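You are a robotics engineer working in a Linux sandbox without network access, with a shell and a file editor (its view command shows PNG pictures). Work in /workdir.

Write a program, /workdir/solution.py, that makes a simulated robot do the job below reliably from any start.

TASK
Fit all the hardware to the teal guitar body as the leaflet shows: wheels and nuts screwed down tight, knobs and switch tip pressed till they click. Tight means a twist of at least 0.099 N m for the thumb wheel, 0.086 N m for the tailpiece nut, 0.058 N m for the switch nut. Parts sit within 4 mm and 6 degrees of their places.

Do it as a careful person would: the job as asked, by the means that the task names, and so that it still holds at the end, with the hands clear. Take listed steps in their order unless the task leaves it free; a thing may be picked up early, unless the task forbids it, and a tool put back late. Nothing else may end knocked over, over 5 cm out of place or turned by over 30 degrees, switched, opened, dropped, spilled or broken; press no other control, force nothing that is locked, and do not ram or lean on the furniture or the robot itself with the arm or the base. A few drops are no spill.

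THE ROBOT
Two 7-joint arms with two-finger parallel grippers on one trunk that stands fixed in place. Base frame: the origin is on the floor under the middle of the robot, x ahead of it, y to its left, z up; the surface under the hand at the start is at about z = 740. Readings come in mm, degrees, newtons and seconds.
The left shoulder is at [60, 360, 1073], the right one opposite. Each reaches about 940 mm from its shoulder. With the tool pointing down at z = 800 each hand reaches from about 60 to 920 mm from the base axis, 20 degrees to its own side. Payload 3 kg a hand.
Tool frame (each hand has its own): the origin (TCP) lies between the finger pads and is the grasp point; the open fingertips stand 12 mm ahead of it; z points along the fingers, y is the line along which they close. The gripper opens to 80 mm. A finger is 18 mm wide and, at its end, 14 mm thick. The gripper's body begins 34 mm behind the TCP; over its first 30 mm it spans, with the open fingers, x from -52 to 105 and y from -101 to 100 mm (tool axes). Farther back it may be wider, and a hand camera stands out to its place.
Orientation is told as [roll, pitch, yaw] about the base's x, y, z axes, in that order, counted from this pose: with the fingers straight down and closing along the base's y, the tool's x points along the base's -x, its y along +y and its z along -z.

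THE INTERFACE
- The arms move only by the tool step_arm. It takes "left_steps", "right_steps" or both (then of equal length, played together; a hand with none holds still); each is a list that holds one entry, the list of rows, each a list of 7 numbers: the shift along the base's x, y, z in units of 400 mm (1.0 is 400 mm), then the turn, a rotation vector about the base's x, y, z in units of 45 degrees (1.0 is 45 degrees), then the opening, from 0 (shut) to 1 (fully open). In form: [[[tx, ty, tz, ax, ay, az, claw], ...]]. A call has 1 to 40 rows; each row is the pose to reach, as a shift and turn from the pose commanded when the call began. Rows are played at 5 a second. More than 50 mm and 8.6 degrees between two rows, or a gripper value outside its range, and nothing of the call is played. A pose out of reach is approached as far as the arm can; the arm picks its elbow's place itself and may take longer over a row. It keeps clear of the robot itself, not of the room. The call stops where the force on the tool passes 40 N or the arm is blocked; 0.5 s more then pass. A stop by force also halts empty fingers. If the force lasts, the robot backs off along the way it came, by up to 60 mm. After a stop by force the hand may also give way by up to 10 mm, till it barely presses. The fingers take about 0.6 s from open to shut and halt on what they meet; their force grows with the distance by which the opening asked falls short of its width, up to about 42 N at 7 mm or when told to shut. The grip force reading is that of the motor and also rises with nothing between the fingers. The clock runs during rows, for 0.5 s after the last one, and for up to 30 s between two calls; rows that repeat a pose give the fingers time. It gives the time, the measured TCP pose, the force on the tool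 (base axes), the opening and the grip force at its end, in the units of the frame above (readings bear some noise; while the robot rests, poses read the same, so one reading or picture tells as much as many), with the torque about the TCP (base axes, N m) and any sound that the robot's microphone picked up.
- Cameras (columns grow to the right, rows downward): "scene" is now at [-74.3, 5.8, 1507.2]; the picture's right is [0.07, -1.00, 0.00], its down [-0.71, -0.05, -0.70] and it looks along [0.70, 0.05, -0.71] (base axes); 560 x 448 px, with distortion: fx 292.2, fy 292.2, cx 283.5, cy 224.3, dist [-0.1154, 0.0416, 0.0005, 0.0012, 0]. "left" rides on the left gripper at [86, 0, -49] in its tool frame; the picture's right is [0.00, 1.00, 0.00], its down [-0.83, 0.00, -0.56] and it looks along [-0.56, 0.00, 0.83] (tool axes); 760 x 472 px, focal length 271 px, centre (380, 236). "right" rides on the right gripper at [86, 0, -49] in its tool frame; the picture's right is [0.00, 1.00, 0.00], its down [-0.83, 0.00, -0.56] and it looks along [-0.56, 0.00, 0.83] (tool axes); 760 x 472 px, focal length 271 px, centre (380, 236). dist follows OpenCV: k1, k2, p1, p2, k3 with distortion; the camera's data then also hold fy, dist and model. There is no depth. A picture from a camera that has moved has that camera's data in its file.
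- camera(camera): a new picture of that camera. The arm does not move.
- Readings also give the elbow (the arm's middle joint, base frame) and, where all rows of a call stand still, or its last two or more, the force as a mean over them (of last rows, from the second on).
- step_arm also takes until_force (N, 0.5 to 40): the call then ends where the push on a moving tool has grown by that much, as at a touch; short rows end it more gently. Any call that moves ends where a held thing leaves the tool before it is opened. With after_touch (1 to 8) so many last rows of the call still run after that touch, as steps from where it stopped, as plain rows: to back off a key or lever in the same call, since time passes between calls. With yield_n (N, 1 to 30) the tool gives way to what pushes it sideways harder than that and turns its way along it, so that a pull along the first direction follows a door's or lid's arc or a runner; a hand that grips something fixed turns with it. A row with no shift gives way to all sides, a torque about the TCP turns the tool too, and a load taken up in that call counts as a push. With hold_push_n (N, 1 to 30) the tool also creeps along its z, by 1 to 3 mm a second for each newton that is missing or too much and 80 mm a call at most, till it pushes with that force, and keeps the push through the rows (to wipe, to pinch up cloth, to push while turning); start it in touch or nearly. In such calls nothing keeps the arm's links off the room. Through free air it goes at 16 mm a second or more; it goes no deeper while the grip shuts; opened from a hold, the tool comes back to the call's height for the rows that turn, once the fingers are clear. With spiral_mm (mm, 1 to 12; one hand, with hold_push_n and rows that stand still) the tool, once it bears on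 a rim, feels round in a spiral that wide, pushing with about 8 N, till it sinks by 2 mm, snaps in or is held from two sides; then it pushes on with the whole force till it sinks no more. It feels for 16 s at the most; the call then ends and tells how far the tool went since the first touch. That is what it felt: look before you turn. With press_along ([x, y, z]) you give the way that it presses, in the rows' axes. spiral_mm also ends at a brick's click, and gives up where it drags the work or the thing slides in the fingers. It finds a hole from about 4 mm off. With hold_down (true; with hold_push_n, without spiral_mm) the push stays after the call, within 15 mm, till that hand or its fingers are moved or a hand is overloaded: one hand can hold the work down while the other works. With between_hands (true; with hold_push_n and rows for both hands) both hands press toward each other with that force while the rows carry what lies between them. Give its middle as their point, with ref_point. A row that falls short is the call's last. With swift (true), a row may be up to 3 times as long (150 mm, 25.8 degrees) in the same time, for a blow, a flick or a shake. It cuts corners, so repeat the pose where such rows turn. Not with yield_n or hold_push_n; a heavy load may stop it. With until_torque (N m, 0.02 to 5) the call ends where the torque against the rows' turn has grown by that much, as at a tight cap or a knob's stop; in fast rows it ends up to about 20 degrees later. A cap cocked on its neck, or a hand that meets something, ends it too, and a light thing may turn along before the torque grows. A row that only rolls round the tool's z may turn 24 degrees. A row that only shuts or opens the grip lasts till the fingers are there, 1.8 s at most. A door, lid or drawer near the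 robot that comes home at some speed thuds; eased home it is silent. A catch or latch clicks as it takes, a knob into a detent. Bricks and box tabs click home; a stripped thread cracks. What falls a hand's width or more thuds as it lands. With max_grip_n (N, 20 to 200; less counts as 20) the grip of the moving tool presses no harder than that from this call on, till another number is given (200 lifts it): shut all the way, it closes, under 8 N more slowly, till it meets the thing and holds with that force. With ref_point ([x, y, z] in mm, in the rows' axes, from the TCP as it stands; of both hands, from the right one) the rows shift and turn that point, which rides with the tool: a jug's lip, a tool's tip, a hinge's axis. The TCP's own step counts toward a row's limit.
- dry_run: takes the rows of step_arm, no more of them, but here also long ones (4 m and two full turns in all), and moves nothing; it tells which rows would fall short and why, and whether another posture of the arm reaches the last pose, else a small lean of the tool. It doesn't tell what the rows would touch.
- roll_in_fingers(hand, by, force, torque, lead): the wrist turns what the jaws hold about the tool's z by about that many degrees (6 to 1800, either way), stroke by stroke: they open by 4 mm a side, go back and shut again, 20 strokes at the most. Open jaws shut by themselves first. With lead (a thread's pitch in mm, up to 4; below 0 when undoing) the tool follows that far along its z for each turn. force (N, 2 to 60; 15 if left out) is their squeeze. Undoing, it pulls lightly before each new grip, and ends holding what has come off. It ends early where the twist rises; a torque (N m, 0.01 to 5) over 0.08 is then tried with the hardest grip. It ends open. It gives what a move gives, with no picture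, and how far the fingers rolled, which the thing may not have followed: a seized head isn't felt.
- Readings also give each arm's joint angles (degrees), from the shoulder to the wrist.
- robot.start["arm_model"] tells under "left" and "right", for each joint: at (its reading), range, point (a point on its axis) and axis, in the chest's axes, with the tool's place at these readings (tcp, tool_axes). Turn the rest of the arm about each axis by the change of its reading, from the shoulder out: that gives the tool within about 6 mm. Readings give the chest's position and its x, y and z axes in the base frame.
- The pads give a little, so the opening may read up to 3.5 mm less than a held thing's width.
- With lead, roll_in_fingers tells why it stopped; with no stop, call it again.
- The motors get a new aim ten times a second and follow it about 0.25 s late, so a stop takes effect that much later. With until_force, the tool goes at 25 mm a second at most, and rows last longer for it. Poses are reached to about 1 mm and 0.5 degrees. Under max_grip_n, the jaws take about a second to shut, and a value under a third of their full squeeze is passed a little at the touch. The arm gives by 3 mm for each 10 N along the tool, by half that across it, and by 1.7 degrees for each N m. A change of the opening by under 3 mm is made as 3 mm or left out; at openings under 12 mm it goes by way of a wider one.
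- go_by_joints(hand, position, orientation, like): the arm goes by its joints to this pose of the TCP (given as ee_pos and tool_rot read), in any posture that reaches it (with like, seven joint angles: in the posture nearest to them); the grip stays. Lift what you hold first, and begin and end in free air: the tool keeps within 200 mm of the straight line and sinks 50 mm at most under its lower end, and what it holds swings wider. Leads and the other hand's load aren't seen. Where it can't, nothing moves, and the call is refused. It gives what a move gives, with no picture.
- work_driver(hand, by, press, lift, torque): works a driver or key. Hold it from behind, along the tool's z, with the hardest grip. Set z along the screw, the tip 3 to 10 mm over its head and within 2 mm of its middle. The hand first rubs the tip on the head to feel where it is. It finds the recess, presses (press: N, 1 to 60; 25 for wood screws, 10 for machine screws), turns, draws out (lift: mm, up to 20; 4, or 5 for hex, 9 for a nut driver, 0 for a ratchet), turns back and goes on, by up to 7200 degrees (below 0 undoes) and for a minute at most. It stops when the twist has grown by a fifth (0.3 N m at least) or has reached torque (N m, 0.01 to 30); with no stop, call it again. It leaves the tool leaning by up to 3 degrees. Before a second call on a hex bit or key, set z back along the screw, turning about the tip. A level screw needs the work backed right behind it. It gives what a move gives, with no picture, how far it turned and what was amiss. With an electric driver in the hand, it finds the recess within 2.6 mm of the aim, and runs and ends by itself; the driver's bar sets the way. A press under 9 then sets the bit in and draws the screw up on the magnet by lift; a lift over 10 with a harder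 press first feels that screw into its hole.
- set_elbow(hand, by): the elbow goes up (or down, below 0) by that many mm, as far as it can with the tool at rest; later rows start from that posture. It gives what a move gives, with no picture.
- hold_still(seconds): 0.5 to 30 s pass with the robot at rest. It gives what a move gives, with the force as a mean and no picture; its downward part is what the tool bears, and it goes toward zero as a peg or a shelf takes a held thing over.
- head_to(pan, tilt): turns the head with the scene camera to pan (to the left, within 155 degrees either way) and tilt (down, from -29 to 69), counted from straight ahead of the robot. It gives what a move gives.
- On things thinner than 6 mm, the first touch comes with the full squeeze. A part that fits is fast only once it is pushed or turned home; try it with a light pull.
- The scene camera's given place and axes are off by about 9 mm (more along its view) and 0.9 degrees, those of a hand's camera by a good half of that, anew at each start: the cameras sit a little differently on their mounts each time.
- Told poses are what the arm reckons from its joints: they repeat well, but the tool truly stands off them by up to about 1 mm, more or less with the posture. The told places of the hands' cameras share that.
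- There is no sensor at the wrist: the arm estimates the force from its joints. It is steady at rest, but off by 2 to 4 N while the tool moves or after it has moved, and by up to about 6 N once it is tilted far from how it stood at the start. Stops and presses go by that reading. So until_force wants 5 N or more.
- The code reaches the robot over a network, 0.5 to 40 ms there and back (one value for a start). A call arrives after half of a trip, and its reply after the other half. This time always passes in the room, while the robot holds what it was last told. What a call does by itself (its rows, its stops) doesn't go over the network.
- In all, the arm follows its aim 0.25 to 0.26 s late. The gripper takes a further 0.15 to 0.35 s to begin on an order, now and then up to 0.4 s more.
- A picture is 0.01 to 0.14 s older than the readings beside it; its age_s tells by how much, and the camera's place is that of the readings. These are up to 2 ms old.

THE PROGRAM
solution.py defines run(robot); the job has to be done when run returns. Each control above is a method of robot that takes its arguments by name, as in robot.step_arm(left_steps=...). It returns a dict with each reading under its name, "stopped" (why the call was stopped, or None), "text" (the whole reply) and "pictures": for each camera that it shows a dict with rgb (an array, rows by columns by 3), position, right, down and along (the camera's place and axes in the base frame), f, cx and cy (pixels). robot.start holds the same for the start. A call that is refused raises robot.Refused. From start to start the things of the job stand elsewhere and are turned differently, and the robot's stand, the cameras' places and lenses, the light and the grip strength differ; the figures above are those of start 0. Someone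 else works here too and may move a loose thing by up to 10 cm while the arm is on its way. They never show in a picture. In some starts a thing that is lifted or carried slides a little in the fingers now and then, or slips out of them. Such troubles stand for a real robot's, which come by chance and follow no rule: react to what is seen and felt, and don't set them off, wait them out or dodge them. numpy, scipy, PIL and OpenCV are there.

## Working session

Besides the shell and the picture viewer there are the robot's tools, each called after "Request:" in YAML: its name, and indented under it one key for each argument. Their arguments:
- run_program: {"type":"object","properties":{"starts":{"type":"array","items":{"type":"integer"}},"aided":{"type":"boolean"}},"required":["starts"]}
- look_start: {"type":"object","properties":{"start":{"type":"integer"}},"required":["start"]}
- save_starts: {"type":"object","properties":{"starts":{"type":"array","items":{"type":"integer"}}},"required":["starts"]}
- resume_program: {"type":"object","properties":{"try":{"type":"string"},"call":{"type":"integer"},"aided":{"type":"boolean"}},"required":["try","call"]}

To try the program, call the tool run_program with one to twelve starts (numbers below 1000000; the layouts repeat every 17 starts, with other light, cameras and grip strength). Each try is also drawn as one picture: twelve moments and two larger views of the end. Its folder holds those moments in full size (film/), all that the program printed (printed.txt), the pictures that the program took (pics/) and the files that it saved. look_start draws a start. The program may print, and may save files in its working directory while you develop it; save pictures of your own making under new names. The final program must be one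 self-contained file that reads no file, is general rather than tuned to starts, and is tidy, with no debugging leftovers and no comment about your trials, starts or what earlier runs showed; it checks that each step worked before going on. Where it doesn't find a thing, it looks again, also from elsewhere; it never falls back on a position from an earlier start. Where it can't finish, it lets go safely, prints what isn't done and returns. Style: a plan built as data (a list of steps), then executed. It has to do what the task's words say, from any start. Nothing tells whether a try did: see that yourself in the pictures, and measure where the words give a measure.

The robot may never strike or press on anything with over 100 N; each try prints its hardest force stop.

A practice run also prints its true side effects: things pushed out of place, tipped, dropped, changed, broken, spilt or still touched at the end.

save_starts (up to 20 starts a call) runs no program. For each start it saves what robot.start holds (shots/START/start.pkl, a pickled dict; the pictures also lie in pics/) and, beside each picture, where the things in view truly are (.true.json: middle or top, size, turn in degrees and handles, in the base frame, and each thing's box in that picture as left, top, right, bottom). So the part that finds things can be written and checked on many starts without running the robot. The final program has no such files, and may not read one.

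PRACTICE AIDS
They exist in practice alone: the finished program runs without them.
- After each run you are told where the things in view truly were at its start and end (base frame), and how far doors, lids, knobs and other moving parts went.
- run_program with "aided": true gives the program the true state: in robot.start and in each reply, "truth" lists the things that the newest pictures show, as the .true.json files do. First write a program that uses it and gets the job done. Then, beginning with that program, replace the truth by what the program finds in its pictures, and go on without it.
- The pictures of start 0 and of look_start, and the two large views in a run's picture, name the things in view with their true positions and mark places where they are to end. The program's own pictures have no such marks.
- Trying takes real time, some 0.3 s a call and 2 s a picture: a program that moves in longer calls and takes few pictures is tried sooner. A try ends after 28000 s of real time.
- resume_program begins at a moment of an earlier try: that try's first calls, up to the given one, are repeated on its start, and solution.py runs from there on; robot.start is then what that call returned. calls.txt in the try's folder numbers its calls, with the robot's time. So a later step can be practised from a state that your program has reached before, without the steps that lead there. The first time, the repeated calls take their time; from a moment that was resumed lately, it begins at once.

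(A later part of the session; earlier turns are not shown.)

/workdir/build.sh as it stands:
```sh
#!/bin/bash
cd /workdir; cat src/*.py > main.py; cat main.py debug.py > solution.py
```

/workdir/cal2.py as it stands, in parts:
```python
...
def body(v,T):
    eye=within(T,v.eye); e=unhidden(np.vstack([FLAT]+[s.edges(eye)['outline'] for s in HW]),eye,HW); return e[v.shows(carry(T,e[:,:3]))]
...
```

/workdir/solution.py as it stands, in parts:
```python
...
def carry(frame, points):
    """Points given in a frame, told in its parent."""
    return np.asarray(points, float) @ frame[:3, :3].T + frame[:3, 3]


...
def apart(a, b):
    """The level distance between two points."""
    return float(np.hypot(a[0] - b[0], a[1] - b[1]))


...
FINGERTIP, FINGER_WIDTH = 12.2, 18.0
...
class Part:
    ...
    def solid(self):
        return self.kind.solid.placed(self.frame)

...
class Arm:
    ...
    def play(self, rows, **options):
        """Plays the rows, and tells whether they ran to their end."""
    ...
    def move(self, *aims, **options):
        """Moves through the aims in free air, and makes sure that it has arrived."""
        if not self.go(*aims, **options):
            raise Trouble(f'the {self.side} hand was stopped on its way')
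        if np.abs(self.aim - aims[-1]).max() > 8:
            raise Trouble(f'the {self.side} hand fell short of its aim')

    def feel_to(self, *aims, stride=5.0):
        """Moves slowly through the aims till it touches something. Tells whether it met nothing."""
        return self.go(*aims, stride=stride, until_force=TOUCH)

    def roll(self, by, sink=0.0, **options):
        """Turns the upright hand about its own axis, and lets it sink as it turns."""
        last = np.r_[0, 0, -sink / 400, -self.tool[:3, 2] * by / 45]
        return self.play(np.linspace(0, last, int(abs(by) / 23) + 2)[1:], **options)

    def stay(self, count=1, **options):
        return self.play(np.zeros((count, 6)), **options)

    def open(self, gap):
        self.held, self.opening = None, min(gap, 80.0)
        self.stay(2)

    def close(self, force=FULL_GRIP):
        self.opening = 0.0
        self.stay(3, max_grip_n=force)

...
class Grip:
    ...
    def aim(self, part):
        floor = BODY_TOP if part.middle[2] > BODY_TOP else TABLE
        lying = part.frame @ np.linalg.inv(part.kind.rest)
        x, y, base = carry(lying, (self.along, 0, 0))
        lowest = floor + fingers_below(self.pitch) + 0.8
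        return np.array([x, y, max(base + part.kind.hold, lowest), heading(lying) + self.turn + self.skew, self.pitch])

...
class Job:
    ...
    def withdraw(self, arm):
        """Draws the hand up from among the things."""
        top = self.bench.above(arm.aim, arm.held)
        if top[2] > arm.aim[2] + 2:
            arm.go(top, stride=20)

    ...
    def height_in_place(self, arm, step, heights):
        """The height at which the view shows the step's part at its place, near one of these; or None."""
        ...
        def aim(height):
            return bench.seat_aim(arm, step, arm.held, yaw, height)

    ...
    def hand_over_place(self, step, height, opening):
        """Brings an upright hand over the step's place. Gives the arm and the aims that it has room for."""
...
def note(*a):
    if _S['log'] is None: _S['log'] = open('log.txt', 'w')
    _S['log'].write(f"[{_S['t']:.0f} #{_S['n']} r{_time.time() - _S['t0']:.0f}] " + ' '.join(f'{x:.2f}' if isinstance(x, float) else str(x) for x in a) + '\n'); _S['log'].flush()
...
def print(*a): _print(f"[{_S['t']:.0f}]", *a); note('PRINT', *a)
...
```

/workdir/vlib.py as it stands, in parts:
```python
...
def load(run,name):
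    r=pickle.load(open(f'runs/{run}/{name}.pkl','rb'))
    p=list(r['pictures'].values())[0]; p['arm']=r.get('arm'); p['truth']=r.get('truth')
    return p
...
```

```bash
cd /workdir; sed -n '3,12p' /tmp/top.log; for s in 3 4 6; do echo == $s; grep -v "look \|stock\|calib\|room\|track" runs/017_start$s/log.txt | cut -c1-190; done
```

```text
08:45:15
98.5 3.7 python3.13;0.0 0.4 process_a+;0.0 0.0 kthreadd;0.0 0.0 pool_work+;0.0 0.0 kworker/R+;0.0 0.0 kworker/R+;
08:46:15
93.1 6.6 python3.13;88.2 6.5 python3.13;0.0 0.4 process_a+;0.0 0.0 kthreadd;0.0 0.0 pool_work+;0.0 0.0 kworker/R+;
08:47:16
0.0 0.4 process_a+;0.0 0.0 kthreadd;0.0 0.0 pool_work+;0.0 0.0 kworker/R+;0.0 0.0 kworker/R+;0.0 0.0 kworker/R+;
08:48:16
24.6 4.6 python3.13;4.9 0.4 process_a+;4.9 0.4 python3.13;0.0 0.0 kthreadd;0.0 0.0 pool_work+;0.0 0.0 kworker/R+;
08:49:16
0.0 0.4 process_a+;0.0 0.0 kthreadd;0.0 0.0 pool_work+;0.0 0.0 kworker/R+;0.0 0.0 kworker/R+;0.0 0.0 kworker/R+;
== 3
[0 #0 r0] cwd /workdir/runs/017_start3
[85 #59 r150] inspect tailpiece [670.3 338.8 745.9] [-0.4  0.2  0. ] [('tailpiece', 0.96), ('bridge', 0.37)]
[89 #61 r155] took tailpiece [ 0.3 -0.1  0.2 -0.1  0.1] 17.50
[94 #66 r164] hold 0.94 [-0.   0.1  1.3] [ 0.  -0.  -0.1] 17.50
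[99 #69 r172] lowered True 3.43 [ 0.3  0.   0.4 -0.4 -0.3] 2.40
[104 #75 r181] in place tailpiece 0.83 [0.2 0.2 2.8]
[104 #75 r181] DONE tailpiece
[116 #82 r195] inspect tailpiece nut [ 603.7 -378.7  745.3] [ 0.8  0.2 -0. ] [('thumb wheel', 0.0), ('tailpiece nut', 0.69), ('switch nut', 0.0), ('cream knob', 0.01), ('black knob', 0.25)]
[120 #84 r201] took tailpiece nut [ 0.1 -0.5 -1.   0.3  0.1] 20.80
[130 #90 r231] hold 0.68 [-1.8 -0.1  0.7] [-0.  -0.1 -0. ] 20.80
[133 #93 r241] lowered True 23.64 [ 0.3 -0.1  1.1 -0.4 -0.1] 0.50
[140 #94 r265]    > step_arm the right tool went since the first touch: [-2.0, -1.0, -2.6] / stopped in row 10 (right hand): it sank and bears again, or is held from two sides; the commanded
[140 #94 r265] spiral 21.13 [-1.7 -0.8 -1.4 -0.3  0.3] 1.60
[144 #100 r275] in place tailpiece nut 0.66 [-0.1 -0.3 21.9]
[156 #108 r307] stroke 288 0.04 0.08 21.40 1.30 [-0.5  0.7 -1. ]
[163 #112 r324]    > step_arm stopped in row 4 (right hand): the torque grew by the amount asked; the commanded pose is now the measured one
[165 #114 r331] stroke 346 0.01 0.07 21.10 -0.10 [-0.3  0.5 -0.8]
[170 #118 r344]    > step_arm stopped in row 3 (right hand): the torque grew by the amount asked; the commanded pose is now the measured one
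[172 #120 r353] stroke 378 0.01 -0.16 21.10 0.10 [-0.3  0.1 -0.3]
[182 #126 r385] stroke 667 0.02 -0.09 21.10 0.30 [-0.1  0.1 -1.5]
[189 #130 r402]    > step_arm stopped in row 5 (right hand): the torque grew by the amount asked; the commanded pose is now the measured one
[192 #132 r408] stroke 736 -0.02 -0.02 21.40 0.60 [-0.5  0.3 -1. ]
[198 #136 r429]    > step_arm stopped in row 6 (right hand): the torque grew by the amount asked; the commanded pose is now the measured one
[200 #138 r436] stroke 839 -0.01 -0.02 21.10 -0.20 [-0.7  0.9 -0.4]
[207 #142 r462]    > step_arm stopped in row 11 (right hand): the torque grew by the amount asked; the commanded pose is now the measured one
[210 #144 r469] stroke 1055 -0.02 0.03 21.40 1.00 [-0.1  0.3 -0.6]
[221 #150 r501] stroke 1343 -0.02 -0.04 21.40 0.20 [-0.   0.2 -0.3]
[232 #156 r537] stroke 1631 0.04 -0.08 20.80 2.60 [-0.4 -0.3 -0.8]
[243 #162 r574] stroke 1919 -0.03 -0.22 21.40 1.60 [-0.1  0.2 -2.1]
[250 #166 r599]    > step_arm stopped in row 3 (right hand): the torque grew by the amount asked; the commanded pose is now the measured one
[252 #168 r606] stroke 1960 0.00 -0.10 21.40 -0.30 [-0.4  0.  -0.4]
[259 #172 r636]    > step_arm stopped in row 11 (right hand): the torque grew by the amount asked; the commanded pose is now the measured one
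[261 #174 r648] stroke 2177 -0.04 -0.02 20.80 -0.10 [-0.   0.4 -1.3]
[267 #178 r667]    > step_arm stopped in row 3 (right hand): the torque grew by the amount asked; the commanded pose is now the measured one
[270 #180 r679] stroke 2207 -0.04 0.07 21.10 -0.90 [ 0.4  0.2 -0.9]
[276 #184 r701]    > step_arm stopped in row 5 (right hand): the torque grew by the amount asked; the commanded pose is now the measured one
[278 #186 r710] stroke 2288 -0.01 -0.02 20.80 0.70 [-0.2  0.2 -0.9]
[282 #190 r724]    > step_arm stopped in row 2 (right hand): the torque grew by the amount asked; the commanded pose is now the measured one
[284 #192 r734] stroke 2318 0.06 -0.03 20.80 2.00 [ 0.1  0.2 -0.1]
[290 #196 r754]    > step_arm stopped in row 5 (right hand): the torque grew by the amount asked; the commanded pose is now the measured one
[292 #198 r763] stroke 2401 0.13 0.02 20.80 0.30 [ 1.  -0.3 -0.6]
[295 #203 r772] in place tailpiece nut 0.67 [-0.   0.1 14.1]
[295 #203 r772] DONE tailpiece nut
[305 #210 r794] inspect gold pickup [420.  231.8 754.8] [-0.4  0.2 -0.1] [('black pickup', 0.0), ('gold pickup', 0.82)]
[310 #212 r803] took gold pickup [ 0.3  0.3  0.1  0.2 -0.1] 37.60
[315 #217 r816] hold 0.86 [-0.4  0.   0.3] [ 0.  -0.   0.6] 37.60
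[321 #220 r826] lowered True -16.00 [-0.1 -0.3 -0.   0.2 -0.1] -1.40
[326 #226 r835] in place gold pickup 0.95 [ -0.3  -0.  -16.7]
[326 #226 r835] DONE gold pickup
[333 #231 r846] inspect pickup ring [470.1 351.3 743.8] [0.  0.4 0.1] [('black pickup', 0.0), ('gold pickup', 0.13), ('pickup ring', 0.94)]
[337 #233 r854] took pickup ring [ 0.2 -0.4  0.3  0.2  0. ] 49.20
[343 #238 r868] hold 0.84 [ 0.2  0.  -0.4] [-0.   0.3  0.1] 49.20
[348 #241 r879] lowered True 0.45 [ 0.3 -0.   0.5  0.1  0.3] 2.00
[353 #247 r891] in place pickup ring 0.91 [ 0.3 -0.3  0.1]
[353 #247 r891] DONE pickup ring
[358 #249 r898] PRINT All the hardware is fitted.
[358 #249 r898] real 898.38
== 4
[0 #0 r0] cwd /workdir/runs/017_start4
[80 #57 r138] inspect switch ring [ 405.7 -399.2  759.3] [0.5 0.6 0.2] [('switch ring', 0.78)]
[84 #59 r145] took switch ring [ 0.1  0.4 -0.1 -0.1  0.3] 34.40
[90 #64 r160] hold 0.75 [ 0.3 -0.  -0.4] [-0.   0.4  0. ] 34.40
[94 #67 r170] lowered True 5.45 [ 0.2 -0.  -0.1  0.   0.1] -0.10
[98 #73 r177] in place switch ring 0.70 [ 0.1  0.1 -0.4]
[98 #73 r177] DONE switch ring
[105 #78 r187] inspect switch nut [ 651.5 -317.8  744. ] [-0.8  0.   0. ] [('thumb wheel', 0.23), ('tailpiece nut', 0.14), ('switch nut', 0.62), ('cream knob', 0.0), ('black knob', 0.04)]
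[109 #80 r193] took switch nut [ 0.7  0.3 -0.1 -0.3  0.4] 19.60
[115 #85 r208] hold 0.84 [-0.3 -0.  -0.1] [0.  1.4 0. ] 19.60
[120 #88 r220]    > step_arm stopped in row 4 (right hand): the force on the tool changed by as much as was asked; the commanded pose now lies on the row's line, as far along as the tool got
[120 #88 r220] lowered False 7.56 [-0.6 -0.2 -0.4 -0.2 -0. ] -1.90
[124 #94 r230] in place switch nut 0.62 [-0.1 -0.2  8.2]
[138 #102 r266] stroke 288 -0.04 0.02 20.40 -1.30 [-0.8  1.1 -0.1]
[150 #108 r305] stroke 577 0.01 0.09 19.80 0.40 [-0.4  0.2 -1.1]
[162 #114 r335] stroke 866 0.03 0.04 20.20 -0.70 [-0.5  0.5 -1.5]
[173 #120 r364] stroke 1154 -0.01 0.07 20.20 0.00 [ 0.6  0.8 -0.6]
[185 #126 r403] stroke 1443 0.01 0.08 19.80 0.30 [-0.3  0.2 -0.9]
[197 #132 r445] stroke 1731 0.04 0.09 20.40 -0.10 [ 0.1  0.3 -1.3]
[210 #138 r490] stroke 2019 -0.01 0.09 20.00 -0.80 [-0.2  0.3 -1.5]
[218 #142 r510]    > step_arm stopped in row 7 (right hand): the torque grew by the amount asked; the commanded pose is now the measured one
[221 #144 r517] stroke 2161 0.07 0.08 20.00 -1.00 [-0.1 -0.2 -1. ]
[226 #148 r534]    > step_arm stopped in row 2 (right hand): the torque grew by the amount asked; the commanded pose is now the measured one
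[228 #150 r542] stroke 2191 0.05 0.13 20.00 -0.50 [-0.3 -0.  -0.3]
[233 #154 r556]    > step_arm stopped in row 2 (right hand): the torque grew by the amount asked; the commanded pose is now the measured one
[235 #156 r564] stroke 2221 0.00 -0.04 20.00 -1.60 [-0.1 -0.1  0.3]
[246 #162 r615] stroke 2510 -0.05 -0.05 19.80 -0.10 [-0.1 -0.3 -0.2]
[254 #166 r645]    > step_arm stopped in row 5 (right hand): the torque grew by the amount asked; the commanded pose is now the measured one
[256 #168 r656] stroke 2594 0.08 0.24 20.00 0.20 [-0.1 -0.  -0.5]
[263 #172 r683]    > step_arm stopped in row 8 (right hand): the torque grew by the amount asked; the commanded pose is now the measured one
[265 #174 r691] stroke 2741 0.07 0.15 20.00 -1.00 [-0.3 -0.1 -1. ]
[270 #178 r707]    > step_arm stopped in row 2 (right hand): the torque grew by the amount asked; the commanded pose is now the measured one
[272 #180 r717] stroke 2771 0.08 0.08 19.60 0.40 [ 0.3 -0.1  0.2]
[277 #184 r731]    > step_arm stopped in row 3 (right hand): the torque grew by the amount asked; the commanded pose is now the measured one
[279 #186 r740] stroke 2807 0.08 0.05 20.00 -0.70 [ 0.4 -0.   0.6]
[289 #192 r781] stroke 3095 -0.10 0.02 20.00 0.30 [-0.1 -0.7 -0.5]
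[298 #196 r808]    > step_arm stopped in row 11 (right hand): the torque grew by the amount asked; the commanded pose is now the measured one
[300 #198 r815] stroke 3308 -0.06 0.02 20.00 -1.10 [ 0.7 -0.1  0.2]
[309 #202 r833]    > step_arm stopped in row 9 (right hand): the torque grew by the amount asked; the commanded pose is now the measured one
[311 #204 r839] stroke 3464 0.00 0.03 20.00 -0.90 [-0.   0.3  0.4]
[316 #208 r851]    > step_arm stopped in row 2 (right hand): the torque grew by the amount asked; the commanded pose is now the measured one
[318 #210 r855] stroke 3494 0.02 0.00 20.00 -1.10 [ 0.1 -0.   0.3]
[329 #216 r891] stroke 3782 -0.18 -0.15 19.60 3.90 [ 0.2 -1.1  0.2]
[343 #222 r934] stroke 4071 -0.03 0.06 19.60 3.50 [ 0.1 -1.4  0.3]
[353 #226 r961]    > step_arm stopped in row 11 (right hand): the torque grew by the amount asked; the commanded pose is now the measured one
[355 #228 r968] stroke 4285 -0.14 0.04 20.00 -2.00 [-0.2 -0.2  0.4]
[362 #232 r986]    > step_arm stopped in row 2 (right hand): the torque grew by the amount asked; the commanded pose is now the measured one
[364 #234 r995] stroke 4315 0.06 0.14 19.60 0.00 [-0.  -0.   0.2]
[368 #238 r1012]    > step_arm stopped in row 2 (right hand): the torque grew by the amount asked; the commanded pose is now the measured one
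[371 #240 r1020] stroke 4345 -0.03 0.00 19.60 -1.70 [ 0.4 -0.2  0.1]
[375 #244 r1034]    > step_arm stopped in row 3 (right hand): the torque grew by the amount asked; the commanded pose is now the measured one
[377 #246 r1041] stroke 4376 0.01 -0.06 19.80 -0.10 [ 0.3 -0.   0.2]
[382 #250 r1058]    > step_arm stopped in row 3 (right hand): the torque grew by the amount asked; the commanded pose is now the measured one
[384 #252 r1067] stroke 4406 -0.05 0.01 19.80 0.30 [ 0.3 -0.   0.2]
[389 #256 r1085]    > step_arm stopped in row 4 (right hand): the torque grew by the amount asked; the commanded pose is now the measured one
[391 #258 r1094] stroke 4465 0.08 0.05 20.00 -0.40 [ 0.6 -0.7 -0.6]
[395 #262 r1109]    > step_arm stopped in row 3 (right hand): the torque grew by the amount asked; the commanded pose is now the measured one
[397 #264 r1116] stroke 4499 0.10 0.26 20.00 -0.50 [ 0.3 -0.2  0.3]
[401 #269 r1125] in place switch nut 0.69 [-0.5 -0.2  2.1]
[401 #269 r1125] DONE switch nut
[411 #275 r1145] inspect switch tip [ 500.4 -464.   746. ] [-0.3  0.9 -0. ] [('switch tip', 0.67), ('switch tip', 0.5)]
[415 #277 r1152] took switch tip [ 0.5 -0.2  0.2  0.2  0.1] 11.00
[444 #297 r1231] inspect switch tip [ 559.  -219.2  746.1] [-0.3 -0.3  0. ] [('switch tip', 0.69), ('switch tip', 0.58)]
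[449 #299 r1240] took switch tip [-0.1  0.3 -0.4 -0.2 -0.2] 11.00
[458 #304 r1269] hold 0.70 [ 1.2 -0.   0.3] [ 0. -1.  0.] 11.00
[462 #307 r1286]    > step_arm stopped in row 4 (right hand): the force on the tool changed by as much as was asked; the commanded pose now lies on the row's line, as far along as the tool g
[462 #307 r1286] lowered False 26.24 [ 0.2 -0.5  8.3 -0.4  0.1] -0.30
[479 #308 r1361]    > step_arm the right tool went since the first touch: [-1.5, -1.1, -2.7]
[479 #308 r1361] spiral 21.98 [-1.3 -1.6  3.9 -3.  -0.9] 8.00
[486 #315 r1377] in place switch tip 0.47 [-0.2 -0.2 21.8]
[492 #318 r1390]    > step_arm stopped in row 8 (right hand): the force on the tool changed by as much as was asked; the commanded pose now lies on the row's line, as far along as the tool g
[492 #318 r1390] press 4.54 0.40 False
[492 #319 r1393] press 4.44 4.40 False
[493 #320 r1396] press 4.44 6.80 False
[494 #321 r1398] press 4.34 8.40 False
[495 #322 r1401] press 4.24 12.10 False
[495 #323 r1403] press 4.24 14.50 False
[496 #324 r1406] press 3.84 19.40 False
[497 #325 r1408] press 3.44 21.60 False
[498 #326 r1411] press 2.74 23.30 False
[498 #327 r1413] press 2.64 26.00 False
[499 #328 r1416]    > step_arm heard: snap
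[499 #328 r1416] press -1.16 22.00 True
[502 #333 r1425] in place switch tip 0.48 [-0.5  0.  16.6]
[502 #333 r1425] DONE switch tip
[506 #335 r1434] PRINT All the hardware is fitted.
[506 #335 r1434] real 1433.65
== 6
[0 #0 r0] cwd /workdir/runs/017_start6
[73 #57 r130] inspect cream knob [ 452.2 -416.6  748.3] [-0.1 -0.2  0.1] [('thumb wheel', 0.13), ('tailpiece nut', 0.0), ('switch nut', 0.07), ('cream knob', 0.71), ('black knob', 0.0)]
[77 #59 r136] took cream knob [ 0.2 -0.5  0.   0.1  0. ] 24.10
[82 #64 r149] hold 0.94 [ 0.5 -0.1 -0.3] [-0.   0.4 -0. ] 24.10
[87 #67 r157] lowered True 4.67 [-0.   0.1  0.2  0.2 -0.1] 2.30
[91 #73 r165] in place cream knob 0.78 [ 0.  -0.5  4.9]
[98 #76 r174]    > step_arm stopped in row 14 (right hand): the force on the tool changed by as much as was asked; the commanded pose now lies on the row's line, as far along as the tool got
[98 #76 r174] press -0.85 0.40 False
[99 #77 r176] press -0.95 2.50 False
[100 #78 r177] press -1.05 7.80 False
[101 #79 r179] press -1.15 10.00 False
[101 #80 r180] press -1.25 14.80 False
[102 #81 r182] press -1.35 18.10 False
[103 #82 r183] press -1.45 23.00 False
[104 #83 r185]    > step_arm heard: snap
[104 #83 r185] press -2.35 24.10 True
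[108 #89 r192] in place cream knob 0.80 [ 0.  -0.6  3.5]
[108 #89 r192] DONE cream knob
[116 #94 r204] inspect black knob [ 673.5 -420.3  747.9] [ 0.2 -0.4 -0.1] [('thumb wheel', 0.0), ('tailpiece nut', 0.26), ('switch nut', 0.0), ('cream knob', 0.0), ('black knob', 0.55)]
[120 #96 r211] took black knob [ 0.2 -0.   0.2 -0.1  0. ] 23.90
[128 #101 r229] hold 0.94 [-1.1 -0.1  0.4] [-0.   0.6  0. ] 23.90
[132 #104 r240] lowered True 4.49 [ 0.5 -0.4 -0.   0.2  0.2] 0.30
[137 #110 r251] in place black knob 0.75 [0.5 0.8 2.8]
[144 #113 r262]    > step_arm stopped in row 14 (right hand): the force on the tool changed by as much as was asked; the commanded pose now lies on the row's line, as far along as the tool g
[144 #113 r262] press -0.62 0.80 False
[145 #114 r265] press -0.82 5.90 False
[146 #115 r267] press -0.82 7.70 False
[146 #116 r269] press -0.92 10.50 False
[147 #117 r272] press -1.02 14.50 False
[148 #118 r274] press -1.12 18.00 False
[148 #119 r276] press -1.12 22.60 False
[149 #120 r278]    > step_arm heard: snap
[149 #120 r278] press -2.22 24.30 True
[153 #126 r286] in place black knob 0.76 [0.2 0.8 1.6]
[153 #126 r286] DONE black knob
[161 #131 r301] inspect switch tip [ 574.5 -332.7  746. ] [-0.3 -0.4 -0. ] [('switch tip', 0.71), ('switch tip', 0.45)]
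[166 #133 r308] took switch tip [-0.2  0.6  0.4  0.   0.1] 10.60
[189 #152 r355] inspect switch tip [ 529.6 -305.   746. ] [-0.4 -0.5  0. ] [('switch tip', 0.69), ('switch tip', 0.6)]
[194 #154 r363] took switch tip [ 0.3 -0.2  0.2  0.5 -0.1] 11.20
[202 #159 r389] hold 0.71 [ 1.  -0.  -0.8] [ 0.  -2.3  0. ] 11.20
[207 #162 r406]    > step_arm stopped in row 4 (right hand): the force on the tool changed by as much as was asked; the commanded pose now lies on the row's line, as far along as the tool go
[207 #162 r406] lowered False 26.57 [ 0.4  0.3  8.6 -0.1  0.1] 0.60
[214 #163 r430]    > step_arm the right tool went since the first touch: [0.1, -0.1, -2.4] / stopped in row 10 (right hand): it sank and bears again, or is held from two sides; the commanded
[214 #163 r430] spiral 21.81 [ 0.7 -0.8  3.8  1.2 -0.2] 2.20
[219 #169 r443] in place switch tip 0.67 [-0.6  0.3 23. ]
[225 #172 r453]    > step_arm stopped in row 7 (right hand): the force on the tool changed by as much as was asked; the commanded pose now lies on the row's line, as far along as the tool go
[225 #172 r453] press 3.83 1.70 False
[226 #173 r455] press 3.73 4.20 False
[226 #174 r458] press 3.73 9.50 False
[227 #175 r460] press 3.63 10.90 False
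[228 #176 r463] press 3.13 14.50 False
[228 #177 r465] press 2.63 17.20 False
[229 #178 r468]    > step_arm heard: snap
[229 #178 r468] press -0.57 13.30 True
[232 #183 r476] in place switch tip 0.40 [-0.3  0.5 16.2]
[232 #183 r476] DONE switch tip
[236 #185 r481] PRINT All the hardware is fitted.
[236 #185 r481] real 481.38
```

```bash
cd /workdir && grep -v "look \|stock\|calib\|room\|track" runs/017_start2/log.txt | cut -c1-150 | head -90
```

```text
[0 #0 r0] cwd /workdir/runs/017_start2
[80 #57 r144] inspect thumb wheel [ 576.9 -326.2  744. ] [-0.1  0.1 -0. ] [('thumb wheel', 0.72), ('tailpiece nut', 0.0), ('switch nut', 0.0), ('cream
[85 #59 r150] took thumb wheel [ 0.1 -0.7  0.9  0.4  0.3] 20.30
[94 #65 r172] hold 0.81 [-1.1 -0.   0.7] [ 0.   0.8 -0. ] 20.30
[100 #68 r183]    > step_arm stopped in row 11 (right hand): the force on the tool changed by as much as was asked; the commanded pose now lies on the
[100 #68 r183] lowered False 7.74 [-0.1 -0.6 -0.3  0.1 -0.1] -0.20
[104 #74 r191] in place thumb wheel 0.65 [-0.2  0.2  7.7]
[116 #82 r215] stroke 288 0.00 0.04 21.30 0.50 [ 0.2 -0.2 -0.9]
[128 #88 r241] stroke 576 -0.02 -0.04 20.80 0.20 [ 0.3 -0.2 -0.5]
[134 #92 r256]    > step_arm stopped in row 3 (right hand): the torque grew by the amount asked; the commanded pose is now the measured one
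[136 #94 r261] stroke 606 -0.01 -0.01 21.30 0.60 [ 0.8 -0.   0.2]
[145 #100 r281] stroke 894 -0.04 -0.05 21.30 -1.60 [ 0.1 -0.1 -0.9]
[157 #106 r312] stroke 1182 -0.04 0.02 20.80 -0.90 [ 0.2 -0.3 -1.3]
[169 #112 r343] stroke 1471 -0.05 -0.12 21.30 -0.50 [-0.1  0.1 -0.6]
[181 #118 r375] stroke 1759 0.01 0.00 20.80 -1.10 [-0.5 -0.5 -0.8]
[193 #124 r406] stroke 2048 -0.04 0.09 21.30 0.80 [ 0.3 -0.4 -1.1]
[201 #128 r423]    > step_arm stopped in row 8 (right hand): the torque grew by the amount asked; the commanded pose is now the measured one
[203 #130 r430] stroke 2177 -0.02 -0.02 20.80 0.00 [ 0.4 -0.8 -1.5]
[208 #134 r441]    > step_arm stopped in row 3 (right hand): the torque grew by the amount asked; the commanded pose is now the measured one
[210 #136 r447] stroke 2207 0.03 -0.01 21.10 0.90 [ 0.6 -0.1 -0.1]
[215 #140 r459]    > step_arm stopped in row 3 (right hand): the torque grew by the amount asked; the commanded pose is now the measured one
[217 #142 r466] stroke 2237 0.04 0.03 21.10 -1.50 [ 0.4 -0.2 -0.3]
[222 #146 r479]    > step_arm stopped in row 5 (right hand): the torque grew by the amount asked; the commanded pose is now the measured one
[224 #148 r485] stroke 2316 0.14 0.10 21.10 0.30 [ 0.1 -0.6 -0.9]
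[227 #153 r492] in place thumb wheel 0.67 [0.2 0.  2.8]
[227 #153 r492] DONE thumb wheel
[235 #158 r504] inspect thumb wheel [279.1 -95.2 743.9] [-0.2 -0.5 -0.1] [('thumb wheel', 0.64), ('tailpiece nut', 0.0), ('switch nut', 0.0), ('cream 
[239 #160 r511] took thumb wheel [-0.4 -0.2 -0.2 -0.  -0.1] 20.50
[244 #165 r529] hold 0.92 [-1.2 -0.1  0.5] [0.  1.8 0. ] 20.50
[248 #168 r541]    > step_arm stopped in row 5 (right hand): the force on the tool changed by as much as was asked; the commanded pose now lies on the
[248 #168 r541] lowered False 26.05 [-0.3  0.1 18.1  0.2  0.1] 1.20
[252 #169 r561]    > step_arm the right tool went since the first touch: [1.1, -1.4, -19.1] / stopped in row 10 (right hand): it sank and bears again,
[252 #169 r561] spiral 6.85 [ 0.8 -1.1 -1.1  0.2  0.2] 3.20
[257 #175 r574] in place thumb wheel 0.68 [ 0.  -0.3  7.6]
[279 #184 r655] stroke 288 -0.04 0.01 21.10 2.80 [ 0.  -0.4 -1.2]
[288 #188 r686]    > step_arm stopped in row 10 (right hand): the torque grew by the amount asked; the commanded pose is now the measured one
[290 #190 r692] stroke 475 -0.02 -0.04 21.30 0.30 [0.  0.2 0. ]
[302 #196 r730] stroke 762 -0.02 0.04 21.30 -0.50 [ 0.1 -0.1 -0.2]
[309 #200 r749]    > step_arm stopped in row 3 (right hand): the torque grew by the amount asked; the commanded pose is now the measured one
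[311 #202 r757] stroke 796 -0.04 -0.07 20.80 0.10 [-0.9 -0.4 -0.5]
[321 #208 r799] stroke 1084 -0.03 -0.03 20.80 0.70 [ 0.4 -0.5 -1.6]
[332 #214 r826] stroke 1372 -0.01 0.00 21.30 0.50 [ 0.  -0.1 -0.8]
[345 #220 r860] stroke 1660 0.01 -0.13 20.80 2.10 [-0.3 -0.5 -0.9]
[354 #224 r884]    > step_arm stopped in row 10 (right hand): the torque grew by the amount asked; the commanded pose is now the measured one
[356 #226 r889] stroke 1857 -0.02 0.03 21.30 0.50 [-0.3 -0.6 -0.8]
[368 #232 r925] stroke 2145 0.07 0.06 20.80 1.50 [-0.5  0.5 -1.6]
[375 #236 r941]    > step_arm stopped in row 3 (right hand): the torque grew by the amount asked; the commanded pose is now the measured one
[377 #238 r948] stroke 2188 -0.05 0.05 20.80 1.40 [ 0.  -0.  -0.8]
[382 #242 r960]    > step_arm stopped in row 4 (right hand): the torque grew by the amount asked; the commanded pose is now the measured one
[385 #244 r967] stroke 2248 0.03 0.02 21.10 1.10 [ 0.2 -0.1 -0.4]
[390 #248 r981]    > step_arm stopped in row 3 (right hand): the torque grew by the amount asked; the commanded pose is now the measured one
[392 #250 r986] stroke 2278 -0.01 -0.03 21.30 1.80 [-0.2 -0.  -0.8]
[396 #254 r1002]    > step_arm stopped in row 2 (right hand): the torque grew by the amount asked; the commanded pose is now the measured one
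[399 #256 r1009] stroke 2308 0.10 0.09 20.80 1.00 [-0.1 -0.2  0.8]
[409 #262 r1041] stroke 2596 -0.11 -0.12 21.10 0.30 [ 1.2 -0.2 -1. ]
[416 #266 r1062]    > step_arm stopped in row 4 (right hand): the torque grew by the amount asked; the commanded pose is now the measured one
[419 #268 r1070] stroke 2655 0.02 0.15 21.10 1.00 [ 0.  -0.1 -0.7]
[427 #272 r1097]    > step_arm stopped in row 10 (right hand): the torque grew by the amount asked; the commanded pose is now the measured one
[429 #274 r1105] stroke 2832 0.04 0.07 21.10 0.20 [ 0.5  0.8 -0.7]
[435 #278 r1122]    > step_arm stopped in row 3 (right hand): the torque grew by the amount asked; the commanded pose is now the measured one
[437 #280 r1127] stroke 2863 0.00 0.06 21.30 0.80 [ 0.3 -0.5 -0.3]
[442 #284 r1140]    > step_arm stopped in row 4 (right hand): the torque grew by the amount asked; the commanded pose is now the measured one
[444 #286 r1144] stroke 2923 -0.02 0.03 21.10 0.70 [ 0.5 -0.  -0.4]
[450 #290 r1162]    > step_arm stopped in row 6 (right hand): the torque grew by the amount asked; the commanded pose is now the measured one
[453 #292 r1171] stroke 3038 0.02 -0.02 20.80 1.20 [-0.2  0.3 -0.7]
[458 #296 r1185]    > step_arm stopped in row 2 (right hand): the torque grew by the amount asked; the commanded pose is now the measured one
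[461 #298 r1191] stroke 3068 -0.02 0.04 20.80 0.00 [-0.1 -0.1  0.8]
[465 #302 r1204]    > step_arm stopped in row 3 (right hand): the torque grew by the amount asked; the commanded pose is now the measured one
[468 #304 r1210] stroke 3107 -0.03 -0.02 21.10 -0.40 [-0.2 -0.  -0.3]
[472 #308 r1222]    > step_arm stopped in row 3 (right hand): the torque grew by the amount asked; the commanded pose is now the measured one
[474 #310 r1228] stroke 3137 0.00 0.06 20.80 1.50 [-0.8 -0.2 -0.3]
[484 #316 r1255] stroke 3425 -0.12 -0.13 21.10 0.50 [-0.5 -0.7 -0.9]
[491 #320 r1269]    > step_arm stopped in row 3 (right hand): the torque grew by the amount asked; the commanded pose is now the measured one
[493 #322 r1274] stroke 3455 0.02 0.09 21.30 0.50 [-0.8 -0.3 -0.3]
[497 #326 r1284]    > step_arm stopped in row 3 (right hand): the torque grew by the amount asked; the commanded pose is now the measured one
[500 #328 r1289] stroke 3485 0.03 0.10 21.10 -0.40 [ 0.   0.1 -0.3]
[510 #334 r1315] stroke 3774 -0.03 0.07 21.10 0.90 [ 0.1 -0.4 -0.5]
[518 #338 r1337]    > step_arm stopped in row 9 (right hand): the torque grew by the amount asked; the commanded pose is now the measured one
[520 #340 r1343] stroke 3922 -0.07 0.01 20.80 0.50 [-0.3  1.3  0.7]
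[526 #344 r1358]    > step_arm stopped in row 3 (right hand): the torque grew by the amount asked; the commanded pose is now the measured one
[528 #346 r1365] stroke 3952 -0.07 -0.14 20.80 0.90 [-0.1 -0.   0. ]
[532 #350 r1376]    > step_arm stopped in row 3 (right hand): the torque grew by the amount asked; the commanded pose is now the measured one
[535 #352 r1382] stroke 3987 0.00 0.02 21.30 0.70 [-0.4 -0.1  0. ]
[540 #356 r1398]    > step_arm stopped in row 5 (right hand): the torque grew by the amount asked; the commanded pose is now the measured one
[542 #358 r1404] stroke 4049 0.00 -0.02 21.30 0.30 [ 0.7 -0.3 -0.5]
[547 #362 r1416]    > step_arm stopped in row 3 (right hand): the torque grew by the amount asked; the commanded pose is now the measured one
[549 #364 r1422] stroke 4082 0.09 0.19 21.30 0.80 [-0.4 -0.  -0.4]
[553 #368 r1435]    > step_arm stopped in row 3 (right hand): the torque grew by the amount asked; the commanded pose is now the measured one
[556 #370 r1443] stroke 4112 -0.04 -0.01 21.10 1.00 [-0.7 -0.6 -0.1]
[566 #376 r1472] stroke 4400 -0.02 0.07 21.10 1.10 [-0.5 -0.1 -1. ]
```

```bash
cd /workdir && for r in 006 007 008 009; do echo == $r; grep -i -n "roll\|twist\|torque" runs/${r}_start2/printed.txt | cut -c1-330 | head -24; done; grep -n "roll_in" ex*.py runs/00[6-9]*/solution.py | cut -c1-220 | head -20
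```

```text
== 006
11:left_ft_torque: [0.02, 0.01, -0.07]
19:right_ft_torque: [-0.14, -0.14, -0.18]
== 007
10:roll t 41.3 [422.4  46.  818.4] [0.2, 0.1, 89.8] F [-0.2 -2.   2.1] T [0.2  0.1  0.02] gap 4.4 18.9 | fingers rolled: 90.0 / strokes: 2 / stopped: the grip shut on nothing
11:roll t 86.9 [422.4  43.7 818.4] [-0.7, 0.1, -90.4] F [-0.5 -0.3 -0.7] T [ 0.14 -0.01  0.08] gap 11.4 0.1 | fingers rolled: 720.0 / strokes: 5
12:roll t 145.7 [421.9  44.2 818. ] [-0.4, 0.7, -90.4] F [ 0.1 -2.2  1.3] T [ 0.25 -0.1   0.08] gap 11.4 0.0 | fingers rolled: 720.0 / strokes: 5
13:roll t 199.8 [422.   43.8 818.8] [-0.5, 0.9, -91.0] F [ 0.5 -0.9  0.2] T [0.07 0.03 0.13] gap 11.4 0.0 | fingers rolled: 720.0 / strokes: 5
19:left_ft_torque: [-0.01, 0.0, -0.07]
28:right_ft_torque: [0.07, 0.03, 0.13]
36:fingers rolled: 720.0
37:strokes: 5 dict_keys(['stopped', 'text', 't', 'left_ee_pos', 'left_tool_rot', 'left_ft_force', 'left_mean force', 'left_ft_torque', 'left_finger_gap', 'left_finger_force', 'left_joint angles', 'left_elbow', 'right_ee_pos', 'right_tool_rot', 'right_ft_force', 'right_mean force', 'right_ft_torque', 'right_finger_gap', 'right_fi
== 008
5:roll t 73.1 [422.   44.3 800.4] [-0.3, 0.3, -0.2] F [-1.  -1.6  2.8] T [ 0.14 -0.09  0.08] gap 33.8 0.1 | fingers rolled: 720.0 / strokes: 6
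7:roll t 124.7 [422.   44.3 799.1] [-0.3, 0.4, -1.1] F [-0.8 -1.1  0.4] T [ 0.11 -0.04 -0.02] gap 33.0 0.2 | fingers rolled: 720.0 / strokes: 6
9:roll t 175.4 [421.6  44.3 797.8] [-0.9, 0.5, -1.6] F [ 0.6 -0.8  0.8] T [ 0.1   0.05 -0.07] gap 33.0 0.1 | fingers rolled: 720.0 / strokes: 6
== 009
1:roll 0.15 35s t 187.9 [422.   44.1 797.8] [-0.5, 0.1, -11.3] F [-1.9 -1.4  1.2] T [ 0.22 -0.09 -0.02] gap 33.0 0.0 | fingers rolled: 2.0 / strokes: 2 / stopped: the twist at the wrist rose to the torque asked for
3:roll 0.15 61s t 212.3 [421.7  44.4 798.2] [0.3, 0.2, 103.6] F [ 0.4 -1.6  1. ] T [ 0.17  0.06 -0.03] gap 33.3 0.2 | fingers rolled: 64.0 / strokes: 3 / stopped: the twist at the wrist rose to the torque asked for
5:roll 0.25 120s t 267.4 [421.7  44.2 797.9] [-0.6, 0.0, -40.7] F [-1.6 -1.4  0.5] T [ 0.11 -0.17 -0.05] gap 33.8 0.0 | fingers rolled: 681.0 / strokes: 6 / stopped: the twist at the wrist rose to the torque asked for
7:roll 0.40 97s t 304.7 [421.6  43.9 798.1] [0.0, 0.1, -11.6] F [ 1.3 -0.6  0.9] T [0.08 0.12 0.16] gap 33.5 0.1 | fingers rolled: 159.0 / strokes: 5 / stopped: the twist at the wrist rose to the torque asked for
9:roll 0.70 173s t 366.4 [421.8  42.9 799.4] [0.0, -0.7, -92.5] F [-0.2  0.6 -0.6] T [0.03 0.03 0.09] gap 33.5 0.0 | fingers rolled: 620.0 / strokes: 8
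ex4.py:7:        r=robot.roll_in_fingers(hand='right',by=720,lead=0.8,torque=tq); sync(A,r); show(A,'roll %.2f %.0fs'%(tq,time.time()-t0)); tr(0,robot.camera(camera='right'),['thumb wheel','guitar body'])
runs/007_start2/solution.py:60:        r=robot.roll_in_fingers(hand='right',by=720,lead=1.0,torque=0.12); sync(A,r); show(A,'roll'); A.pic(f'r{i}')
runs/008_start2/solution.py:53:        r=robot.roll_in_fingers(hand='right',by=720,lead=1.0,torque=0.15); sync(A,r); show(A,'roll'); tr(0,robot.camera(camera='right'),['thumb wheel'])
runs/009_start2/solution.py:50:        r=robot.roll_in_fingers(hand='right',by=720,lead=0.8,torque=tq); sync(A,r); show(A,'roll %.2f %.0fs'%(tq,time.time()-t0)); tr(0,robot.camera(camera='right'),['thumb wheel','guitar b
```

```bash
cd /workdir && cat runs/013_start3/printed.txt | cut -c1-400 | head -60
```

```text
[352, -336, 753] -90 0 ['stopped', 'every row is in reach', 'pictures'] every row is in reach
[352, -336, 753] 0 0 ['stopped', 'every row is in reach', 'pictures'] every row is in reach
[352, -336, 753] 90 0 ['stopped', 'every row is in reach', 'pictures'] every row is in reach
[352, -336, 753] 180 0 ['stopped', 'right hand would fall short', 'pictures'] right hand would fall short: row 3 (row 3: joint 3, 7 at its end (1 is at the shoulder); short by 32.0 mm and 0.0 degrees; another posture of the arm reaches the last pose)
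[293, -360, 753] -90 0 ['stopped', 'right hand would fall short', 'pictures'] right hand would fall short: row 1 (row 1: joint 4 at its end (1 is at the shoulder); short by 27.0 mm and 15.0 degrees; another posture of the arm reaches the last pose)
[293, -360, 753] 0 0 ['stopped', 'right hand would fall short', 'pictures'] right hand would fall short: row 1 (row 1: joint 4 at its end (1 is at the shoulder); short by 26.0 mm and 0.0 degrees; another posture of the arm reaches the last pose)
[293, -360, 753] 90 0 ['stopped', 'right hand would fall short', 'pictures'] right hand would fall short: row 1 (row 1: joint 4 at its end (1 is at the shoulder); short by 27.0 mm and 15.0 degrees; another posture of the arm reaches the last pose)
[293, -360, 753] 180 0 ['stopped', 'right hand would fall short', 'pictures'] right hand would fall short: row 2, 3 (row 2: joint 4, 7 at its end (1 is at the shoulder); short by 34.0 mm and 19.0 degrees; another posture of the arm reaches the last pose)
[270, -100, 753] -90 0 ['stopped', 'every row is in reach', 'pictures'] every row is in reach
[270, -100, 753] 0 0 ['stopped', 'every row is in reach', 'pictures'] every row is in reach
[270, -100, 753] 90 0 ['stopped', 'every row is in reach', 'pictures'] every row is in reach
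[270, -100, 753] 180 0 ['stopped', 'every row is in reach', 'pictures'] every row is in reach
[293, -360, 753] 180 0 ['stopped', 'right hand would fall short', 'pictures'] right hand would fall short: row 2, 3 (row 2: joint 4, 7 at its end (1 is at the shoulder); short by 34.0 mm and 19.0 degrees; another posture of the arm reaches the last pose)
[293, -360, 753] 180 20 ['stopped', 'right hand would fall short', 'pictures'] right hand would fall short: row 2, 3 (row 2: joint 4 at its end (1 is at the shoulder); short by 69.0 mm and 42.0 degrees; another posture of the arm reaches the last pose)
[293, -360, 753] 180 -20 ['stopped', 'every row is in reach', 'pictures'] every row is in reach
[933, -360, 753] 180 25 ['stopped', 'right hand would fall short', 'pictures'] right hand would fall short: row 3 (row 3: the arm is stretched; short by 24.0 mm and 0.0 degrees; no clear posture reaches the last pose from here)
[933, -360, 753] 180 30 ['stopped', 'every row is in reach', 'pictures'] every row is in reach
[933, -360, 753] 180 35 ['stopped', 'every row is in reach', 'pictures'] every row is in reach
[933, -360, 753] 180 40 ['stopped', 'every row is in reach', 'pictures'] every row is in reach
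[933, -360, 753] 180 45 ['stopped', 'every row is in reach', 'pictures'] every row is in reach
a t 4.9 [ 351.6 -336.3  849.7] [0.2, 0.1, -0.1] F [ 0.6 -1.7  1.6] T [0.31 0.1  0.08] gap 39.9 0.0 | 
[-33.2, -16.1, 49.4, 173.4, 36.5, 21.1, -19.5]
t: 7.2
left_ee_pos: [329.8, 559.8, 1000.2]
left_tool_rot: [0.0, 0.0, -0.1]
left_ft_force: [-0.1, -1.0, 1.1]
left_ft_torque: [-0.05, -0.15, 0.09]
left_finger_gap: 79.9
left_finger_force: 0.1
left_joint angles: [-7.7, -37.5, -30.3, 160.9, -22.1, 54.7, -19.4]
left_elbow: [-79.9, 383.1, 1367.1]
right_ee_pos: [352.1, -336.0, 770.2]
right_tool_rot: [0.2, 0.0, 0.1]
right_ft_force: [0.9, 0.5, -0.3]
right_ft_torque: [-0.02, 0.13, -0.03]
right_finger_gap: 39.9
right_finger_force: 0.1
right_joint angles: [-85.1, -40.0, 115.4, 162.2, 93.0, 35.7, -57.0]
right_elbow: [114.9, -124.1, 1292.0]
right joints allow a turn about the tool's z of: [170.0, -150.0]
chest position: [-0.1, 0.0, 1073.1]
chest axes: [[1.0, 0.0, 0.0001], [0.0, 1.0, 0.0001], [-0.0001, -0.0001, 1.0]]
head pan, tilt: [-0.8, 49.4]
```

```bash
cd /workdir && python - <<'E'
import pickle,glob
d=pickle.load(open(sorted(glob.glob('runs/017_start4/v0*.pkl'))[17],'rb'))
for t in d['truth']: print(t)
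E
cat > ex8.py <<'E'
SUBSETS = {2: [1], 7: [1], 3: [0, 4], 8: [0, 4], 4: [10, 11], 6: [10, 11], 9: [10, 11], 11: [10, 11]}
def _screw(self, step):
    width, height = step.kind.solid.size[0], step.seat + FINGERTIP + 1.5
    arm, aims = self.hand_over_place(step, height, width + 8)
    self.height_in_place(arm, step, (step.start, step.seat))
    at = carry(self.bench.body.frame, (*step.place, height))
    first, last = aims[-1][3], aims[0][3]
    arm.move(np.r_[at[:2], arm.aim[2], first, 0], swing=8)
    arm.feel_to(np.r_[at, first, 0])
    def T(n=3):
        out = []
        for _ in range(n): arm.stay(); out.append(arm.twist)
        return out
    def truth():
        r = self.robot.camera(camera=arm.side)
        return [(t['centre'], t['yaw']) for t in r['truth'] if t['name'] == step.kind.name and apart(t['centre'], at) < 10]
    note('truth0', truth())
    for i in range(int(360 * (step.start - step.seat) / step.lead / (first - last)) + 2):
        arm.roll(first - arm.aim[3]); arm.move(np.r_[at, first, 0]); arm.close(20)
        arm.roll(last - first, step.lead * (first - last) / 360)
        a = T(2); arm.open(width + 8); b = T(2)
        note('stroke', i, a, b, round(np.mean(a) - np.mean(b), 3), truth())
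    arm.roll(first - arm.aim[3]); arm.move(np.r_[at, first, 0])
    for force in (20, 26, 33, 200, 200):
        arm.close(force); out = [T(1)]
        for k in range(3):
            arm.play(np.linspace(0, np.r_[0, 0, 0, -arm.tool[:3, 2] * -8 / 45], 5)[1:]); out.append([arm.twist])
        r = arm.robot.hold_still(seconds=1)
        a = T(3); arm.open(width + 8); b = T(3)
        note('slow', force, r[arm.side + '_finger_force'], out, a, b, round(np.mean(a) - np.mean(b), 3), truth())
    arm.roll(first - arm.aim[3]); arm.move(np.r_[at, first, 0]); arm.close(200)
    arm.roll(-120)
    a = T(2); arm.open(width + 8); b = T(2)
    note('fullstroke', a, b, round(np.mean(a) - np.mean(b), 3), truth())
    self.withdraw(arm)
Job.screw = _screw
E
./build.sh; cat ex8.py >> solution.py
```

```text
{'name': 'guitar body', 'centre': [496.0, 5.0, 775.0], 'size': [387.0, 299.0, 70.0], 'yaw': -84.0, 'tilt': 0, 'foot_top_z': [740.0, 810.0]}
{'name': 'gold pickup', 'centre': [557.0, 365.0, 755.0], 'size': [38.0, 70.0, 30.0], 'yaw': 154.0, 'tilt': 0, 'foot_top_z': [740.0, 770.0]}
{'name': 'pickup ring', 'centre': [385.0, 276.0, 744.0], 'size': [50.0, 90.0, 8.0], 'yaw': 93.0, 'tilt': 0, 'foot_top_z': [740.0, 748.0]}
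{'name': 'black pickup', 'centre': [405.0, 350.0, 755.0], 'size': [38.0, 70.0, 30.0], 'yaw': -92.0, 'tilt': 0, 'foot_top_z': [740.0, 770.0]}
{'name': 'pickup ring', 'centre': [434.0, 481.0, 744.0], 'size': [50.0, 90.0, 8.0], 'yaw': -106.0, 'tilt': 0, 'foot_top_z': [740.0, 748.0]}
{'name': 'guitar bridge', 'centre': [773.0, 388.0, 747.0], 'size': [14.0, 92.0, 14.0], 'yaw': 43.0, 'tilt': 0, 'foot_top_z': [740.0, 754.0]}
{'name': 'tailpiece', 'centre': [782.0, 163.0, 746.0], 'size': [18.0, 104.0, 12.0], 'yaw': 107.0, 'tilt': 0, 'foot_top_z': [740.0, 752.0]}
{'name': 'switch ring', 'centre': [596.0, -106.0, 783.0], 'size': [36.0, 36.0, 2.0], 'yaw': 12.0, 'tilt': 0, 'foot_top_z': [782.0, 784.0]}
{'name': 'thumb wheel', 'centre': [494.0, -247.0, 744.0], 'size': [22.0, 22.0, 8.0], 'yaw': -55.0, 'tilt': 0, 'foot_top_z': [740.0, 748.0]}
{'name': 'tailpiece nut', 'centre': [382.0, -281.0, 745.0], 'size': [22.0, 22.0, 11.0], 'yaw': -139.0, 'tilt': 0, 'foot_top_z': [740.0, 751.0]}
{'name': 'thumb wheel', 'centre': [539.0, -422.0, 744.0], 'size': [22.0, 22.0, 8.0], 'yaw': 138.0, 'tilt': 0, 'foot_top_z': [740.0, 748.0]}
{'name': 'tailpiece nut', 'centre': [447.0, -285.0, 745.0], 'size': [22.0, 22.0, 11.0], 'yaw': 139.0, 'tilt': 0, 'foot_top_z': [740.0, 751.0]}
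{'name': 'cream knob', 'centre': [476.0, -377.0, 748.0], 'size': [25.0, 25.0, 16.0], 'yaw': -112.0, 'tilt': 0, 'foot_top_z': [740.0, 756.0]}
{'name': 'cream knob', 'centre': [618.0, -384.0, 748.0], 'size': [25.0, 25.0, 16.0], 'yaw': 16.0, 'tilt': 0, 'foot_top_z': [740.0, 756.0]}
{'name': 'black knob', 'centre': [555.0, -327.0, 748.0], 'size': [25.0, 25.0, 16.0], 'yaw': 90.0, 'tilt': 0, 'foot_top_z': [740.0, 756.0]}
{'name': 'black knob', 'centre': [615.0, -254.0, 748.0], 'size': [25.0, 25.0, 16.0], 'yaw': 81.0, 'tilt': 0, 'foot_top_z': [740.0, 756.0]}
```

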